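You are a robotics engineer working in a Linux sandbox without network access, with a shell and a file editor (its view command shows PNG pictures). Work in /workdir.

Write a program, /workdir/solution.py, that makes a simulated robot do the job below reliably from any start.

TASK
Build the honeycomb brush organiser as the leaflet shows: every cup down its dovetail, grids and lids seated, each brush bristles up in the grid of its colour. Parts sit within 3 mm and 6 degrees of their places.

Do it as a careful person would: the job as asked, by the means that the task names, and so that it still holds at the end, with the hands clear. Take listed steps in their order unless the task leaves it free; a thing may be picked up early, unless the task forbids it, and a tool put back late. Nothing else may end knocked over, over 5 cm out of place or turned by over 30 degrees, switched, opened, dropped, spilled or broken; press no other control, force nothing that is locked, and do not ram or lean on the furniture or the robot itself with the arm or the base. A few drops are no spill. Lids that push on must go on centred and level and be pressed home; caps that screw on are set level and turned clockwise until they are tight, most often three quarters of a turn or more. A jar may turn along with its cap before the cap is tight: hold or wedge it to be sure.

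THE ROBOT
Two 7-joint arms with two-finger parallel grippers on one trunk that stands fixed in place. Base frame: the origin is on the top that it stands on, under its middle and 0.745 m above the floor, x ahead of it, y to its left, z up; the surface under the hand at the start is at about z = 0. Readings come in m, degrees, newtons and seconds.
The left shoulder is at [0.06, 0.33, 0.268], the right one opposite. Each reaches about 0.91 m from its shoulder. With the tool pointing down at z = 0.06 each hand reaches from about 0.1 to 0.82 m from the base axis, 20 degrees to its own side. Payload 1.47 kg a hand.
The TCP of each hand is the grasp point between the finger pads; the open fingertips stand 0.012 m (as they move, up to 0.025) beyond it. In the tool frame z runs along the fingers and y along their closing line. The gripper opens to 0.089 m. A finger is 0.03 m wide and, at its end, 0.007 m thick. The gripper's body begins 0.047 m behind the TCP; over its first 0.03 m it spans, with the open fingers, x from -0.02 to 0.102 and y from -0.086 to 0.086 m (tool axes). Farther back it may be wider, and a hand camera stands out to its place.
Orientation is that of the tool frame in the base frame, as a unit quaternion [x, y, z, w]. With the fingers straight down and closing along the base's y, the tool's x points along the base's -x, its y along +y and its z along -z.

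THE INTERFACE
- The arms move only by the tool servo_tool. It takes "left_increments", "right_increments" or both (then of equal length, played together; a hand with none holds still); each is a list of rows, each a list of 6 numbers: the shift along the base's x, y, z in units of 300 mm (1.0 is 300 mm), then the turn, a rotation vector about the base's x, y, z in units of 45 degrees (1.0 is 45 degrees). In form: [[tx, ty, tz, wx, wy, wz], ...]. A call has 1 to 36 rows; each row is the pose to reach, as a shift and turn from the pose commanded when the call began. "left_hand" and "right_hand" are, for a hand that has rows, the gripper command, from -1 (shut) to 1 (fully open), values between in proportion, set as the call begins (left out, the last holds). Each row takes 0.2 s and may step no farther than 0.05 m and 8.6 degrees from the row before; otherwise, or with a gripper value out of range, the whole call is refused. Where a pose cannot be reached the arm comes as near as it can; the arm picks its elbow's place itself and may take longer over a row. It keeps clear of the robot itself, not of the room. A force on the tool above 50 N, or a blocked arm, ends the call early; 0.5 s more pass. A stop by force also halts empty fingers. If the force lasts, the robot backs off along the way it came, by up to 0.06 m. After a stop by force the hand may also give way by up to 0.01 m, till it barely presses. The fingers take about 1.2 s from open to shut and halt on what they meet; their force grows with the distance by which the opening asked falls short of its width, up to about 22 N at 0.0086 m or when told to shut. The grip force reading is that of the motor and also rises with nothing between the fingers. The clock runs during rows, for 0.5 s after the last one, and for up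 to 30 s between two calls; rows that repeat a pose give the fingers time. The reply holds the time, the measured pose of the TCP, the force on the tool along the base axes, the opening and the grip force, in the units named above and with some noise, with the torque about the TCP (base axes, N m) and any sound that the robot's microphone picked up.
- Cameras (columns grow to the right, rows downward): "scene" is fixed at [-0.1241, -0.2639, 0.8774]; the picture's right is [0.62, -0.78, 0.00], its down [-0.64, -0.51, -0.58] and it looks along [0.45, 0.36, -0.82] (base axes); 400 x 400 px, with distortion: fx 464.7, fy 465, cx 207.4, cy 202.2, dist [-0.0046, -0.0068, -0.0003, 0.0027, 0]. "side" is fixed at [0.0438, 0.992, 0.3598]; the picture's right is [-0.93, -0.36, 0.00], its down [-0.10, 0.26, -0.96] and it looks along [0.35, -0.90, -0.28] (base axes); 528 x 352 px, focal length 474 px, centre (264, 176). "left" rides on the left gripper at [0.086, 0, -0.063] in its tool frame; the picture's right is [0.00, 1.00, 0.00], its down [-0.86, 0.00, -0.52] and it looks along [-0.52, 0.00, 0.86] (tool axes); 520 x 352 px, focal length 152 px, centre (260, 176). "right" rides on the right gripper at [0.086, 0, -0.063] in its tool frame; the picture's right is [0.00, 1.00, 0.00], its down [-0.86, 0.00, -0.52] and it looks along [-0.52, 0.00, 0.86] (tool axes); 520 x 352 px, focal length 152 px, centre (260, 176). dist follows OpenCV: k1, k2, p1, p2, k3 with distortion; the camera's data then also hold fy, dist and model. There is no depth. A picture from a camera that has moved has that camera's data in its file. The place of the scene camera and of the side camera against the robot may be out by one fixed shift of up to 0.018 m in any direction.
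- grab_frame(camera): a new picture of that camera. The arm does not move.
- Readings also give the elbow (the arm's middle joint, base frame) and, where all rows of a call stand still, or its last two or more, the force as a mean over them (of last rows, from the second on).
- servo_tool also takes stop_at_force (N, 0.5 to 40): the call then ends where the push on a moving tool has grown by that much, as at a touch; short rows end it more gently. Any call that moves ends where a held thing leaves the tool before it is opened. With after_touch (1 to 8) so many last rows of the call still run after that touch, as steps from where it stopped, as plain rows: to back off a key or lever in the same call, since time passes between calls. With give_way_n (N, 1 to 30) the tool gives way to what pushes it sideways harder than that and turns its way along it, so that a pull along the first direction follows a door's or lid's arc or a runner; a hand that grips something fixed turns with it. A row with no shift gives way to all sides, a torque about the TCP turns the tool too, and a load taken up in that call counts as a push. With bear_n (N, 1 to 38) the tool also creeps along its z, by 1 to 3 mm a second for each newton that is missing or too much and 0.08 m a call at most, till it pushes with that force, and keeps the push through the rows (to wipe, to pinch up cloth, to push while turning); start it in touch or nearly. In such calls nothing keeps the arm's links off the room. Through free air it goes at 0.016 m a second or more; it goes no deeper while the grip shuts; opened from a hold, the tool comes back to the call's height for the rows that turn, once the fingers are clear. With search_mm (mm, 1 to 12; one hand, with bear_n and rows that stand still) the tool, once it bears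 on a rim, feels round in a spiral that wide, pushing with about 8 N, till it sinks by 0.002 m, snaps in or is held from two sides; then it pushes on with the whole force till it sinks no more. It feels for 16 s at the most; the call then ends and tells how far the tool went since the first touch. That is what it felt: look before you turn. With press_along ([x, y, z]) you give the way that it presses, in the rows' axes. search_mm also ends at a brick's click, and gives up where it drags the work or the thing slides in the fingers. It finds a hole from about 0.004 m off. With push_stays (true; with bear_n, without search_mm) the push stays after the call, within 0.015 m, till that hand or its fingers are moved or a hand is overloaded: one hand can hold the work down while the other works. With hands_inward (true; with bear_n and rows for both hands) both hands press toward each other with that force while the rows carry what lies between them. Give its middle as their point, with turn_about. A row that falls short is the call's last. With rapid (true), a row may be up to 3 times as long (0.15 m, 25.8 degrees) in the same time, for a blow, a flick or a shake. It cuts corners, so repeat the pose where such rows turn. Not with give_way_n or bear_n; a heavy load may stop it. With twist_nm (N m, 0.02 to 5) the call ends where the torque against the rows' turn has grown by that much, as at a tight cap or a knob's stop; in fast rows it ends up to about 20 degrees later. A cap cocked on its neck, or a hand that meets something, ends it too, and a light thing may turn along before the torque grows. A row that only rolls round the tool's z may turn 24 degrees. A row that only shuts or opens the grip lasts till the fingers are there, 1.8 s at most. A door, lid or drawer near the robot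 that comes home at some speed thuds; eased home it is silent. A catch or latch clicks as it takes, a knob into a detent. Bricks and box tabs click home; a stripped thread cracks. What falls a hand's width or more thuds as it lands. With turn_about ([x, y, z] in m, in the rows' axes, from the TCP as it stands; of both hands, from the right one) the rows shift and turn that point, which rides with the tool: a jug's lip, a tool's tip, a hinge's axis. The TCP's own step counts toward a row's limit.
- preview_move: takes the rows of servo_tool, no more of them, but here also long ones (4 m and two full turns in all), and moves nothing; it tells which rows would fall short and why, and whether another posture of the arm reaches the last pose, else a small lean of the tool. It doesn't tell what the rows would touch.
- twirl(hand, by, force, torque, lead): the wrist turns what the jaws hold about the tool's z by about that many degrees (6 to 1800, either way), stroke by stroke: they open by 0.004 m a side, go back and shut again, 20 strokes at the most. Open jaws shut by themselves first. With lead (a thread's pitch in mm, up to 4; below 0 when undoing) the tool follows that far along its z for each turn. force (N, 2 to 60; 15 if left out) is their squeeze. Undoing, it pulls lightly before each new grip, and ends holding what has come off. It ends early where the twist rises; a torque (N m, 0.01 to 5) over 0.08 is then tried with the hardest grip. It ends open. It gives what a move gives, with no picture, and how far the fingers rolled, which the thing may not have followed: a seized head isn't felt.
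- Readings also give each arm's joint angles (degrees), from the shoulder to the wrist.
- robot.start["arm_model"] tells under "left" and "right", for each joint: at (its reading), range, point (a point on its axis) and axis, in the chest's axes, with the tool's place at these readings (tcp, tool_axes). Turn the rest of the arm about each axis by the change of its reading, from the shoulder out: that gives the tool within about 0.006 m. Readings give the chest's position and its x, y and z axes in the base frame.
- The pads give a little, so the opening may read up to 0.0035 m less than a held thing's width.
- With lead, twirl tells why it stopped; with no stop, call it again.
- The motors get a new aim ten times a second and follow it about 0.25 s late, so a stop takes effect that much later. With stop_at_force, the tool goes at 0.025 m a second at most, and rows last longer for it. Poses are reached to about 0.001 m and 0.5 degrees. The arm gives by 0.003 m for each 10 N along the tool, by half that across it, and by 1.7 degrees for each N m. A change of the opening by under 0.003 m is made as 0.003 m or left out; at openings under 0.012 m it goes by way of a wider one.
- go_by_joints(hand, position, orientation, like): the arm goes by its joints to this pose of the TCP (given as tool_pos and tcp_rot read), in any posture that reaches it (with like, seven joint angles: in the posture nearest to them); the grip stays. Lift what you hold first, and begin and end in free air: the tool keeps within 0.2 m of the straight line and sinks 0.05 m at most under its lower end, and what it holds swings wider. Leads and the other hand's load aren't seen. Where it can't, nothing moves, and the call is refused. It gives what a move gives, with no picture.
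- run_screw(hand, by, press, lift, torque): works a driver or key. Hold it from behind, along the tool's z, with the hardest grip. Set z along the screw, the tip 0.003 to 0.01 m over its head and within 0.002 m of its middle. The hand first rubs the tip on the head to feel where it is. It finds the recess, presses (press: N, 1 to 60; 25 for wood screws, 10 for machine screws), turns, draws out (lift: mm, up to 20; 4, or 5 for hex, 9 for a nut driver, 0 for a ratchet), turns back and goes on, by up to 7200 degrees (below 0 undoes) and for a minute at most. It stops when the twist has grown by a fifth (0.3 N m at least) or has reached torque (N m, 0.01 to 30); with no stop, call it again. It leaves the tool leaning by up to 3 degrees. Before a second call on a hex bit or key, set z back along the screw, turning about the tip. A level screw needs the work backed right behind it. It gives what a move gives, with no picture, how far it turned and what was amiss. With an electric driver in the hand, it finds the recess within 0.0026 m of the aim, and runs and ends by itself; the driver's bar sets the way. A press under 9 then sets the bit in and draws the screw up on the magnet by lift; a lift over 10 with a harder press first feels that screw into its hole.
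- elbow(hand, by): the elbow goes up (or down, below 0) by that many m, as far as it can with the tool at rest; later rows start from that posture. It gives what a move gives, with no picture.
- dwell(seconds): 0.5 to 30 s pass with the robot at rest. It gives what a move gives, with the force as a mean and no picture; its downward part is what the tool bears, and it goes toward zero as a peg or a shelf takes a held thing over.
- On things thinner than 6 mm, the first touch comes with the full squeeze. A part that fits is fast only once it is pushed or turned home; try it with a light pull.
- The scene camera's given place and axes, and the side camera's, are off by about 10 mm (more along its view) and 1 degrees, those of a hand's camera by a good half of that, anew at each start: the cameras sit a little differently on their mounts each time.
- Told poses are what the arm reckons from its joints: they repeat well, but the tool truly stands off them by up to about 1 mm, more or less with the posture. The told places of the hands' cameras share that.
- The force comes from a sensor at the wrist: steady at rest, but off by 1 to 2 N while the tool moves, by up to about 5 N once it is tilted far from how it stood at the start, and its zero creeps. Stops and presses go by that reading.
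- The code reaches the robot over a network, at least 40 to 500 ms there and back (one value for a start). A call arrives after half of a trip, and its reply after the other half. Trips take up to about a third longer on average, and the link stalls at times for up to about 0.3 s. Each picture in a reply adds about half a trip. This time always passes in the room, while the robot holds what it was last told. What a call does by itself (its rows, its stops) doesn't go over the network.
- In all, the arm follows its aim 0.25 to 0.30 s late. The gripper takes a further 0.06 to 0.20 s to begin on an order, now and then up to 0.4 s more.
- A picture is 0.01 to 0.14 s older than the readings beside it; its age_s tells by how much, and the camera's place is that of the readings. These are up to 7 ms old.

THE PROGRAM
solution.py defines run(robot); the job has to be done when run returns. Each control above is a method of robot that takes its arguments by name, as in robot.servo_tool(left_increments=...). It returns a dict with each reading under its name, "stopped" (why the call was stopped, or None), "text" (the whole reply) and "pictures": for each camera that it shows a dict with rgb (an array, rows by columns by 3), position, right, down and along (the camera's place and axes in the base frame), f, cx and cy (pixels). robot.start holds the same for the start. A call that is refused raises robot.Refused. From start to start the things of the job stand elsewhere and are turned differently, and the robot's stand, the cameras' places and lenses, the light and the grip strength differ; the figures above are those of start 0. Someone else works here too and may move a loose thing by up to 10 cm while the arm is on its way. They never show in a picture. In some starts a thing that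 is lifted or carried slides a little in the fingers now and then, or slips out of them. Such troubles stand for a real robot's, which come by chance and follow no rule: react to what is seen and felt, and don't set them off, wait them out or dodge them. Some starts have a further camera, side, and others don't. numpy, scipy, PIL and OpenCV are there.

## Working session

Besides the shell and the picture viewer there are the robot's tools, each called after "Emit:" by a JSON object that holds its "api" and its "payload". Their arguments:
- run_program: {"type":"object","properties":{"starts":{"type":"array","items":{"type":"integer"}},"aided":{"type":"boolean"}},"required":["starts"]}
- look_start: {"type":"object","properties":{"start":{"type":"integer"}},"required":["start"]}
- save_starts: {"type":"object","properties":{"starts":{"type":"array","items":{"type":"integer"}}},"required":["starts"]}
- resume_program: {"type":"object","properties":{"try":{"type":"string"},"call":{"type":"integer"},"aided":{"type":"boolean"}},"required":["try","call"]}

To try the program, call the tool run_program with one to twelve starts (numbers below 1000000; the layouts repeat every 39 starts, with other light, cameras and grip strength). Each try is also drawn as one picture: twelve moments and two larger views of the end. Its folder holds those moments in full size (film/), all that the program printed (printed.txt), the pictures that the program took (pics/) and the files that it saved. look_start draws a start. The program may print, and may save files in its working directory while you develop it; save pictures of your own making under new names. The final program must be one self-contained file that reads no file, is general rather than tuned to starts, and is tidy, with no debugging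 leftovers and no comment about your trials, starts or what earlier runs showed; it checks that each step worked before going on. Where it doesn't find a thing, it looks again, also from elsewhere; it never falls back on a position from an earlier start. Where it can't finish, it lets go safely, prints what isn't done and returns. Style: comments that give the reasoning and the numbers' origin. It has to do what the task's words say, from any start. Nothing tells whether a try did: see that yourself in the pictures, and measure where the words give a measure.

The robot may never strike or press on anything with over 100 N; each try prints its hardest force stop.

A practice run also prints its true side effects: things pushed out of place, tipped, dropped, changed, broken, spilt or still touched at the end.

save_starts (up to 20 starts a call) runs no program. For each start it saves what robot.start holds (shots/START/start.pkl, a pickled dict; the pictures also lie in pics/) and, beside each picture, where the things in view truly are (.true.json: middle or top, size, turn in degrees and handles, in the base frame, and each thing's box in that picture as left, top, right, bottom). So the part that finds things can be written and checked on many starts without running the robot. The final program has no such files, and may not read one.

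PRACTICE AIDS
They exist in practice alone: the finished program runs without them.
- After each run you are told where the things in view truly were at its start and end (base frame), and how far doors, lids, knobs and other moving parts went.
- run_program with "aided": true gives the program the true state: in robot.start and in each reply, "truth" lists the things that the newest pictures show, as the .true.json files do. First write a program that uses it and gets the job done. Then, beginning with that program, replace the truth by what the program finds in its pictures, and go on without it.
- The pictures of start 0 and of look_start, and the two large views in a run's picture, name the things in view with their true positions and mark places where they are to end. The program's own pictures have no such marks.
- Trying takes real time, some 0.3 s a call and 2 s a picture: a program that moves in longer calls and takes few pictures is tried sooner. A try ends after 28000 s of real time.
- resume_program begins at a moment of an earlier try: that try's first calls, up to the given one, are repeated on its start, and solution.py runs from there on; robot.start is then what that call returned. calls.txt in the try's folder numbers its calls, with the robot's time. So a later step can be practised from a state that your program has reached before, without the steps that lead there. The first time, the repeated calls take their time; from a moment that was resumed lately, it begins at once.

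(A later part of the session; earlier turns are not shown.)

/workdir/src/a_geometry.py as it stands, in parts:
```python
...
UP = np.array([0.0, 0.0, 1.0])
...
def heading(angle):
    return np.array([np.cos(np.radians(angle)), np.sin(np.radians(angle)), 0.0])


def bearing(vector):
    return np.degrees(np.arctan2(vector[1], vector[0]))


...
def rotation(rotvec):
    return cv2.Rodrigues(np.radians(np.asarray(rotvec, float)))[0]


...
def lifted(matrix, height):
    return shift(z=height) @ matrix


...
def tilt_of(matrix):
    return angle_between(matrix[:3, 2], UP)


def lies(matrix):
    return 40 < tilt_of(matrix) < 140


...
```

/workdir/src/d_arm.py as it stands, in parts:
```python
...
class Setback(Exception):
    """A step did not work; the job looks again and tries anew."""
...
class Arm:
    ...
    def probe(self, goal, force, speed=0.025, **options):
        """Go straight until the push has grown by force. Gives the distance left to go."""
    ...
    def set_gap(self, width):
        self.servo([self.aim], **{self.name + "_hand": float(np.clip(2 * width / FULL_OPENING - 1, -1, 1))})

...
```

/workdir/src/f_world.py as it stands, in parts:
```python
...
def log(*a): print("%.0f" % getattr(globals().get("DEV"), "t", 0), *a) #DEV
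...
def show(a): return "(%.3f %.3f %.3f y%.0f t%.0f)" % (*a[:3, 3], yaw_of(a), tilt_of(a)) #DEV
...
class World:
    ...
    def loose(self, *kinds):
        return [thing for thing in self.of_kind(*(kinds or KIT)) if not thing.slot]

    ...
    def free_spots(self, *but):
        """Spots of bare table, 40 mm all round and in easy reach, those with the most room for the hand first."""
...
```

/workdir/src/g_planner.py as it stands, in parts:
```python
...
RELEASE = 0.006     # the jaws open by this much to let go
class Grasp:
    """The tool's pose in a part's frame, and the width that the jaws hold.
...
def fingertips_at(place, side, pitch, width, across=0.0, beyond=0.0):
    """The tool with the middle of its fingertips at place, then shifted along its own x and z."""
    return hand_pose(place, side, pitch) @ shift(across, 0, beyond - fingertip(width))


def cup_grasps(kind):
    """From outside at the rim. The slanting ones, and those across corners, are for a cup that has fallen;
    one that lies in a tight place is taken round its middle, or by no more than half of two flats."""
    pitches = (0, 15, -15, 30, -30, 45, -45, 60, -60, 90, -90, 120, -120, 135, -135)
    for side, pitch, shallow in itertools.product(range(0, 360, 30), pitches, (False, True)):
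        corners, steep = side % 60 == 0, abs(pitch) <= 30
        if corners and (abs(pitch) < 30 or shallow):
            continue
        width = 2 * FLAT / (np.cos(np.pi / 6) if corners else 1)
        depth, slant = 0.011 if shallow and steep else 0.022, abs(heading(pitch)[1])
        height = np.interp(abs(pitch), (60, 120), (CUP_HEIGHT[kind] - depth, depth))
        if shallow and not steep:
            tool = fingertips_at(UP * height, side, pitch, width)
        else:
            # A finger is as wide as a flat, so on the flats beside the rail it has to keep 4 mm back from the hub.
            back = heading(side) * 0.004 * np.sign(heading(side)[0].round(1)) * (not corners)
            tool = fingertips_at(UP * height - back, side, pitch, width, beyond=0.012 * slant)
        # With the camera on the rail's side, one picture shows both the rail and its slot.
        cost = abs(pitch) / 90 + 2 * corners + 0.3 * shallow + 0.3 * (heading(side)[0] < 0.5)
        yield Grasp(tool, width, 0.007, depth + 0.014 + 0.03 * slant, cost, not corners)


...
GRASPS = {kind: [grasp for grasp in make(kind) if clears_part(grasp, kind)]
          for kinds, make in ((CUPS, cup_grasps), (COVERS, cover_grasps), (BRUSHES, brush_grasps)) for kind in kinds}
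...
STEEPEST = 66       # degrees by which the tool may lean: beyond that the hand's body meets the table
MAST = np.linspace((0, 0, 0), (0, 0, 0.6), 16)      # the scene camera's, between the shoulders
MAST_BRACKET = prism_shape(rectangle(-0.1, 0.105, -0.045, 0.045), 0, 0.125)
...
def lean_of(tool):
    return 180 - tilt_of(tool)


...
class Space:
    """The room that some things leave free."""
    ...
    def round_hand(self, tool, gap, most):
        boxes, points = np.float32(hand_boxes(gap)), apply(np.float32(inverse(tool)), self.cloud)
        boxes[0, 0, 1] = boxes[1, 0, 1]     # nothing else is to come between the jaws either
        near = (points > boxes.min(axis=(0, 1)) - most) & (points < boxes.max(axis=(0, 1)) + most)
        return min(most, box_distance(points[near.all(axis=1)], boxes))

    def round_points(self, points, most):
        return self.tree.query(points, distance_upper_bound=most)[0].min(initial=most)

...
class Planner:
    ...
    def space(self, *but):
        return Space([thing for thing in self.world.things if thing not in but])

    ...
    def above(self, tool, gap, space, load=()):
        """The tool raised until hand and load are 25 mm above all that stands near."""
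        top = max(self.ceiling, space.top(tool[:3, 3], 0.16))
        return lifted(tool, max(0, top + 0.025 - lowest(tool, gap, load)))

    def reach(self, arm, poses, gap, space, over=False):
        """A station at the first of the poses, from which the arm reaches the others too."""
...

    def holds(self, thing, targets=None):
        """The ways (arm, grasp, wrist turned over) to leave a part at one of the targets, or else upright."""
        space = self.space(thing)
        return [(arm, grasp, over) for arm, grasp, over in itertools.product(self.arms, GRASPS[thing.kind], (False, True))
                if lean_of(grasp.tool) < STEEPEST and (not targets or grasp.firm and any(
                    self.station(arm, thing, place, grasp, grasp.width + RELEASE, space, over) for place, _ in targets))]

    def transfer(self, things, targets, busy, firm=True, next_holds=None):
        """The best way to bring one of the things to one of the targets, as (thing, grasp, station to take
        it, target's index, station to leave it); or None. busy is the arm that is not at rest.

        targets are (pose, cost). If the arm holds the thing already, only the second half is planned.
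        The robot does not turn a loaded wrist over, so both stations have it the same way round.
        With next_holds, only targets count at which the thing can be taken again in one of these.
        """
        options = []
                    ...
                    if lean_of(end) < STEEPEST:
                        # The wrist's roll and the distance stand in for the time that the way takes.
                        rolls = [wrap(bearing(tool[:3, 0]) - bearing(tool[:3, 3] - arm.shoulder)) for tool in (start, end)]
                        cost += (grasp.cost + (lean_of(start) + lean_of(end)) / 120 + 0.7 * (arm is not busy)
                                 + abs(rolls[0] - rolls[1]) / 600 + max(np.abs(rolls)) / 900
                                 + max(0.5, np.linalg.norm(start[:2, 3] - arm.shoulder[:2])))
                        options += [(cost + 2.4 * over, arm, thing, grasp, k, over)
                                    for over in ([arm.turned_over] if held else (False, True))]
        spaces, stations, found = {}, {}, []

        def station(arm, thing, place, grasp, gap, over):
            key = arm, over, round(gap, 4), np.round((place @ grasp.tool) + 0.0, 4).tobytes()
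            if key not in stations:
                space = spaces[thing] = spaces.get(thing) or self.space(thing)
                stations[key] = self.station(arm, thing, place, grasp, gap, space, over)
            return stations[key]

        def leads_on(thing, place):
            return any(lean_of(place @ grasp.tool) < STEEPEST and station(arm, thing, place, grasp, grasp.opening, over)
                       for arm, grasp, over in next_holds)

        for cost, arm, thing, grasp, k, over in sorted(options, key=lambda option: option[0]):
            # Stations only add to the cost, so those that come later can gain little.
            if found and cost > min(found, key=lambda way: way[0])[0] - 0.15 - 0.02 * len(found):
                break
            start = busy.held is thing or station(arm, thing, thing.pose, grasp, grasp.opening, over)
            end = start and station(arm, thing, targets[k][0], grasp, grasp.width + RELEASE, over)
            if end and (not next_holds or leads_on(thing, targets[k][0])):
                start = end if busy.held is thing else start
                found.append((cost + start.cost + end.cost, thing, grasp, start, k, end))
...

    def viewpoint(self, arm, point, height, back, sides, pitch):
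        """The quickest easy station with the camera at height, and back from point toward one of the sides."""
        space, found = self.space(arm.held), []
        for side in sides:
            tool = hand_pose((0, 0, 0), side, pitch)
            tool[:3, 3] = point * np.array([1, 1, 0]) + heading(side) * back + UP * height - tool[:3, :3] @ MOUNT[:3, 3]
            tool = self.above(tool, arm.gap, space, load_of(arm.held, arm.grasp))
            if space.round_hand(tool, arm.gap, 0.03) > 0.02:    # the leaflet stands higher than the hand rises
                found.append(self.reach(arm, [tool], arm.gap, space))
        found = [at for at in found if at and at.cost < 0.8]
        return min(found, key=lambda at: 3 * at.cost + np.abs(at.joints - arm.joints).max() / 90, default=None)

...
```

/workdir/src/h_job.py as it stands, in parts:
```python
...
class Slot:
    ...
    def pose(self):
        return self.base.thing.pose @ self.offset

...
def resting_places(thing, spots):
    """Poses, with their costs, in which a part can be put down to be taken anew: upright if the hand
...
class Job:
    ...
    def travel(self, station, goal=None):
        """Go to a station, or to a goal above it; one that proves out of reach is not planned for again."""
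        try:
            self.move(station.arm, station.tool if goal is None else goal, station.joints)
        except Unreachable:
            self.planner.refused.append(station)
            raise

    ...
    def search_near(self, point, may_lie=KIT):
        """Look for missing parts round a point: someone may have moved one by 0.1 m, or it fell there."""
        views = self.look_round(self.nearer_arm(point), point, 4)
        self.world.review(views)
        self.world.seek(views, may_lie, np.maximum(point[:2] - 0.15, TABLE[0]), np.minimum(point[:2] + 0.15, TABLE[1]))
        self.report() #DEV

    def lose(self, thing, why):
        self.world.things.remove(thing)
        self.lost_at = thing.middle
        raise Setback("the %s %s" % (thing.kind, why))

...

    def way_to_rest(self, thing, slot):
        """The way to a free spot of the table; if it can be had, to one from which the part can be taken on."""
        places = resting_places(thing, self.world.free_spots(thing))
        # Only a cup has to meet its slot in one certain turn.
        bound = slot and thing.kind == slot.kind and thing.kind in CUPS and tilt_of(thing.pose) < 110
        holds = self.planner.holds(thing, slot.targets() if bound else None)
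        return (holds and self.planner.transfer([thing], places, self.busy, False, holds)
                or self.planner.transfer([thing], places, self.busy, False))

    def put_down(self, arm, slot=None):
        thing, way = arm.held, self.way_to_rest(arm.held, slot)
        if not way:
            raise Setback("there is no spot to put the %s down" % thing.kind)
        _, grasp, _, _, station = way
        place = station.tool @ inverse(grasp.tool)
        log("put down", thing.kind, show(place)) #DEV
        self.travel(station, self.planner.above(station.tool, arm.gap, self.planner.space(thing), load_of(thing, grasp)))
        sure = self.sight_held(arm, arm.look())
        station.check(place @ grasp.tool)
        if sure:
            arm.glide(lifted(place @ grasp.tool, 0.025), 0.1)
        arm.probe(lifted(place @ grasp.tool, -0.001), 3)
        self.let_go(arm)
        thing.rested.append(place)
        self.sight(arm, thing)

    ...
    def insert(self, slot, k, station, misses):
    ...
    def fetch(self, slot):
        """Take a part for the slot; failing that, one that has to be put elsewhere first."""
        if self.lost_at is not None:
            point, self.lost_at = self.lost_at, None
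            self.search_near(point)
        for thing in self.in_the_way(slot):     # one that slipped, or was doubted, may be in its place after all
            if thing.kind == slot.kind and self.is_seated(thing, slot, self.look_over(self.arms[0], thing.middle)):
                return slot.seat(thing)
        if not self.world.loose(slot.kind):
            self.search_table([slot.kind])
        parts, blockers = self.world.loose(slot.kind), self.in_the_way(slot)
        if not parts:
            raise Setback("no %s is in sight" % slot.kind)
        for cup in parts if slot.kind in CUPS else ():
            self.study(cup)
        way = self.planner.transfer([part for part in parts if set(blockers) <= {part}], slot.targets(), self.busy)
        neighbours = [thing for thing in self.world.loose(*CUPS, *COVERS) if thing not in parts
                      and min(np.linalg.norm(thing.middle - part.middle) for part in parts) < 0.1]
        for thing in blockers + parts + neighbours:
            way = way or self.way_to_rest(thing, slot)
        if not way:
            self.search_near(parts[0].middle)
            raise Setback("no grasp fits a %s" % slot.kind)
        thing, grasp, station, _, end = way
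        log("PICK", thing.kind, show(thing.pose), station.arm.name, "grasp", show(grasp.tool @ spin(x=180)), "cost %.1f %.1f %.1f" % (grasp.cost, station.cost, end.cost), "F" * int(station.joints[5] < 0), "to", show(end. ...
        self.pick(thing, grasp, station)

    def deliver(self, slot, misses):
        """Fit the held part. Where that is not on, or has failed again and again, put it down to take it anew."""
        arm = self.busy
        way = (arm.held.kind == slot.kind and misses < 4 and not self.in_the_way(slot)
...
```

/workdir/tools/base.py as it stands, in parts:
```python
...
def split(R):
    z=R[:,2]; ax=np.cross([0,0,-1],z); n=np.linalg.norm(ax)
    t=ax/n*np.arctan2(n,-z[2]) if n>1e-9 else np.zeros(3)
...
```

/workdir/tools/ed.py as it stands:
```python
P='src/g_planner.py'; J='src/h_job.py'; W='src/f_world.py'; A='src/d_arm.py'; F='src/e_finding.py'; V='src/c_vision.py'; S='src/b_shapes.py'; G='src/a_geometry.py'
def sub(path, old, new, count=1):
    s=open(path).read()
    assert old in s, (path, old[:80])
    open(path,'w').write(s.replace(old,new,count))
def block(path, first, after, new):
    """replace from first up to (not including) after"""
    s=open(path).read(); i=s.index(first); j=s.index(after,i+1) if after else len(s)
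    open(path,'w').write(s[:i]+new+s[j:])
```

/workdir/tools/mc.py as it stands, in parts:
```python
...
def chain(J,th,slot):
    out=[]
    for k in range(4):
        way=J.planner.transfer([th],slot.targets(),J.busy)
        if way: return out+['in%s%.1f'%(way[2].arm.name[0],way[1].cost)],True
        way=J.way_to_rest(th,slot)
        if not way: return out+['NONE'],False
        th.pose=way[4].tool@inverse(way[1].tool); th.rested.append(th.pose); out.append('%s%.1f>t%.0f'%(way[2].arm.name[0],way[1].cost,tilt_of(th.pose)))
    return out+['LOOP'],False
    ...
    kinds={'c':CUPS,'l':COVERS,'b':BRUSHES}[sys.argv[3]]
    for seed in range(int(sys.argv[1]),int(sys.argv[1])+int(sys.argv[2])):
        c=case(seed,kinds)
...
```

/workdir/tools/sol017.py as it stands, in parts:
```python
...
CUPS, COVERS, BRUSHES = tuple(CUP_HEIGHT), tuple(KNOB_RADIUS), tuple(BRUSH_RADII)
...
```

```bash
cd /workdir && ./py - <<'EOF'
from ed import *
sub(P,"yield Grasp(tool, width, 0.007, depth + 0.014 + 0.03 * slant, cost, not corners)",
      "yield Grasp(tool, width, 0.004 if shallow and not steep else 0.007, depth + 0.014 + 0.03 * slant, cost, not corners)")
block(P,'    def holds(self, thing, targets=None):','    def transfer(','''    def stations(self):
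        """The same as a function that remembers its answers: many grasps of a symmetric part come to one."""
        spaces, known = {}, {}

        def station(arm, thing, place, grasp, gap, over):
            tool = place @ grasp.tool
            key = arm, over, round(gap, 4), np.round(tool + 0.0, 4).tobytes()
            if key not in known and lean_of(tool) < STEEPEST:
                spaces[thing] = spaces.get(thing) or self.space(thing)
                known[key] = self.station(arm, thing, place, grasp, gap, spaces[thing], over)
            return known.get(key)
        return station

    def holds(self, thing, targets, firm):
        """The ways (arm, grasp, wrist turned over) to leave a part at one of the targets."""
        station = self.stations()
        return [(arm, grasp, over) for arm, grasp, over in itertools.product(self.arms, GRASPS[thing.kind], (False, True))
                if (grasp.firm or not firm) and any(
                    station(arm, thing, place, grasp, grasp.width + RELEASE, over) for place, _ in targets)]

''')
block(P,'        spaces, stations, found = {}, {}, []','        for cost, arm, thing, grasp, k, over in sorted(','''        station, found = self.stations(), []

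        def leads_on(thing, place):
            return any(station(arm, thing, place, grasp, grasp.opening, over) for arm, grasp, over in next_holds)

''')
sub(P,'''    def viewpoint(self,''','''    def shove(self, thing):
        """A way to push a part into the open with the shut fingers, as (station behind it, shift); or None."""
        skin, alone, others, found = thing.skin, Space([thing]), self.space(thing), []
        bottom, top = skin[:, 2].min(), skin[:, 2].max()
        for way in range(0, 360, 30):
            push = heading(way) * SHOVE
            rooms = [others.round_points(skin + push * share, 0.04) for share in (0, 0.25, 0.5, 0.75, 1, 1.5)]
            if min(rooms) < min(rooms[0] - 0.001, 0.004) or rooms[-1] < 0.01:
                continue
            # Low down is best, lest it tip. Where it lies against something, the tips get behind it only near its top.
            for rise, side, lean in itertools.product((0.004, 0.02, 0.038), (90, -90), (0, 20, -20)):
                tips = pose(thing.middle * (1, 1, 0) + UP * (bottom + rise), rotation(heading(way + 90) * lean))
                tools = (pose(-heading(way) * back) @ tips @ fingertips_at((0, 0, 0), way + side, 0, 0)
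                         for back in np.arange(0.006, 0.1, 0.002) if bottom + rise < top - 0.005)
                tool = next((tool for tool in tools if alone.round_hand(tool, 0, 0.003) > 0.002), None)
                if tool is None:
                    continue
                path = [tool, pose(push / 2) @ tool, pose(push) @ tool, lifted(tool, 0.03), self.above(tool, 0, others)]
                if all(others.round_hand(step, 0, 0.003) > 0.002 for step in path) and alone.round_hand(path[3], 0, 0.003) > 0.002:
                    stations = filter(None, (self.reach(arm, path, 0, others) for arm in self.arms))
                    found += [(at.cost + 10 * rise + abs(lean) / 100 - 50 * rooms[4], at, push) for at in stations]
        return min(found, key=lambda way: way[0])[1:] if found else None

    def viewpoint(self,''')
sub(P,"MAST = np.linspace","SHOVE = 0.035       # room for an open finger and a lean\nMAST = np.linspace")
block(J,'    def way_to_rest(self, thing, slot):','    def put_down(','''    def way_to_rest(self, thing, slot):
        """The way to a free spot of the table: if it can be had, to one from which the part can be taken
        on to its slot; else to one at which it can be stood up; else to any."""
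        places = resting_places(thing, self.world.free_spots(thing))
        goals = [([place for place in places if tilt_of(place[0]) < 1][:16], False)]
        if slot and slot.kind == thing.kind:
            goals.insert(0, (slot.targets(), True))
        for targets, firm in goals:
            holds = self.planner.holds(thing, targets, firm)
            way = holds and self.planner.transfer([thing], places, self.busy, False, holds)
            if way:
                return way
        return self.planner.transfer([thing], places, self.busy, False)

    def shove(self, thing, station, push):
        arm = station.arm
        self.travel(station, self.planner.above(station.tool, 0, self.planner.space()))
        arm.set_gap(0)
        if arm.probe(station.tool, 3) < 0.003:
            arm.probe(pose(push) @ station.tool, 3)
        self.rise(arm)
        self.lose(thing, "had to be pushed into the open")

''')
block(J,'        way = self.planner.transfer([part for part in parts if set(blockers) <= {part}]','        thing, grasp, station, _, end = way','''        way = self.planner.transfer([part for part in parts if set(blockers) <= {part}], slot.targets(), self.busy)
        for thing in blockers + parts:
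            way = way or self.way_to_rest(thing, slot)
        for thing in [] if way else blockers + parts:
            push = (lies(thing.pose) or thing.kind not in BRUSHES) and self.planner.shove(thing)
            if push:
                log("SHOVE", thing.kind, show(thing.pose), show(push[0].tool), push[1]) #DEV
                self.shove(thing, *push)
        for thing in self.world.loose(*CUPS, *COVERS):      # a neighbour may be what leaves no room
            if thing not in parts and min(np.linalg.norm(thing.middle - part.middle) for part in parts) < 0.1:
                way = way or self.way_to_rest(thing, slot)
        if not way:
            self.search_near(parts[0].middle)
            raise Setback("no grasp fits a %s" % slot.kind)
''')
sub('tools/mc.py',"        if not way: return out+['NONE'],False\n","""        push=not way and J.planner.shove(th)
        if push:
            th.pose=pose(push[1]*.9)@th.pose; out.append('shove%.0f'%bearing(push[1])); continue
        if not way: return out+['NONE'],False
""")
sub('tools/mc.py',"range(4):\n        way","range(5):\n        way")
sub('tools/mc.py',"for seed in range(int(sys.argv[1]),int(sys.argv[1])+int(sys.argv[2])):","for seed in (map(int,sys.argv[1].split(',')) if ',' in sys.argv[1] else range(int(sys.argv[1]),int(sys.argv[1])+int(sys.argv[2]))):")
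EOF
./py tools/mc.py 6,14,18,1025 0 c > /tmp/m1.txt 2>&1 & ./py tools/mc.py 1023,1027,1043 0 c; wait; cat /tmp/m1.txt
```

```text
1023 ok start16 medium touch (0.337 0.448 0.026 y-106 t90) shove-120 l1.0>t0 inl0.5 cpu 46
1027 FAIL _start5 tall touch (0.416 0.468 0.025 y-177 t90) NONE cpu 32
1043 ok _start5 tall leaflet (0.498 0.345 0.025 y-148 t90) l1.1>t0 inl0.0 cpu 7
6 ok start33 medium free (0.281 0.473 0.070 y-66 t180) l1.6>t90 l0.8>t0 inl0.0 cpu 39
14 ok start22 low leaflet (0.498 0.377 0.026 y156 t90) shove-120 shove-120 l2.7>t0 inl0.3 cpu 39
18 ok start14 medium free (0.329 0.292 0.026 y78 t90) l1.6>t90 l0.8>t0 inl0.2 cpu 34
1025 ok start11 low free (0.217 0.466 0.026 y115 t90) l1.6>t90 l1.3>t0 inl0.3 cpu 28
```

```bash
cd /workdir && ls && wc -l src/*.py && ls runs | tail -20 && cat build.sh
```

```text
__pycache__
build.sh
pics
py
runs
shots
solution.py
src
src_bak_020
src_bak_021
src_bak_022
start0
tools
v
   106 src/a_geometry.py
   312 src/b_shapes.py
   275 src/c_vision.py
   169 src/d_arm.py
   327 src/e_finding.py
   168 src/f_world.py
   404 src/g_planner.py
   688 src/h_job.py
  2449 total
020_start2
020_start4
020_start5
020_start9
021_start11
021_start14
021_start22
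021_start25
021_start36
021_start4
021_start5
021_start9
022_start16
022_start21
022_start22
022_start25
022_start32
022_start33
022_start4
022_start9
#!/bin/bash
# build.sh [final]
cd /workdir
if [ "$1" = final ]; then cat src/*.py | grep -v '#DEV$' > solution.py; else cat src/*.py tools/rec.py > solution.py; fi
python -m py_compile solution.py && wc -l solution.py
```

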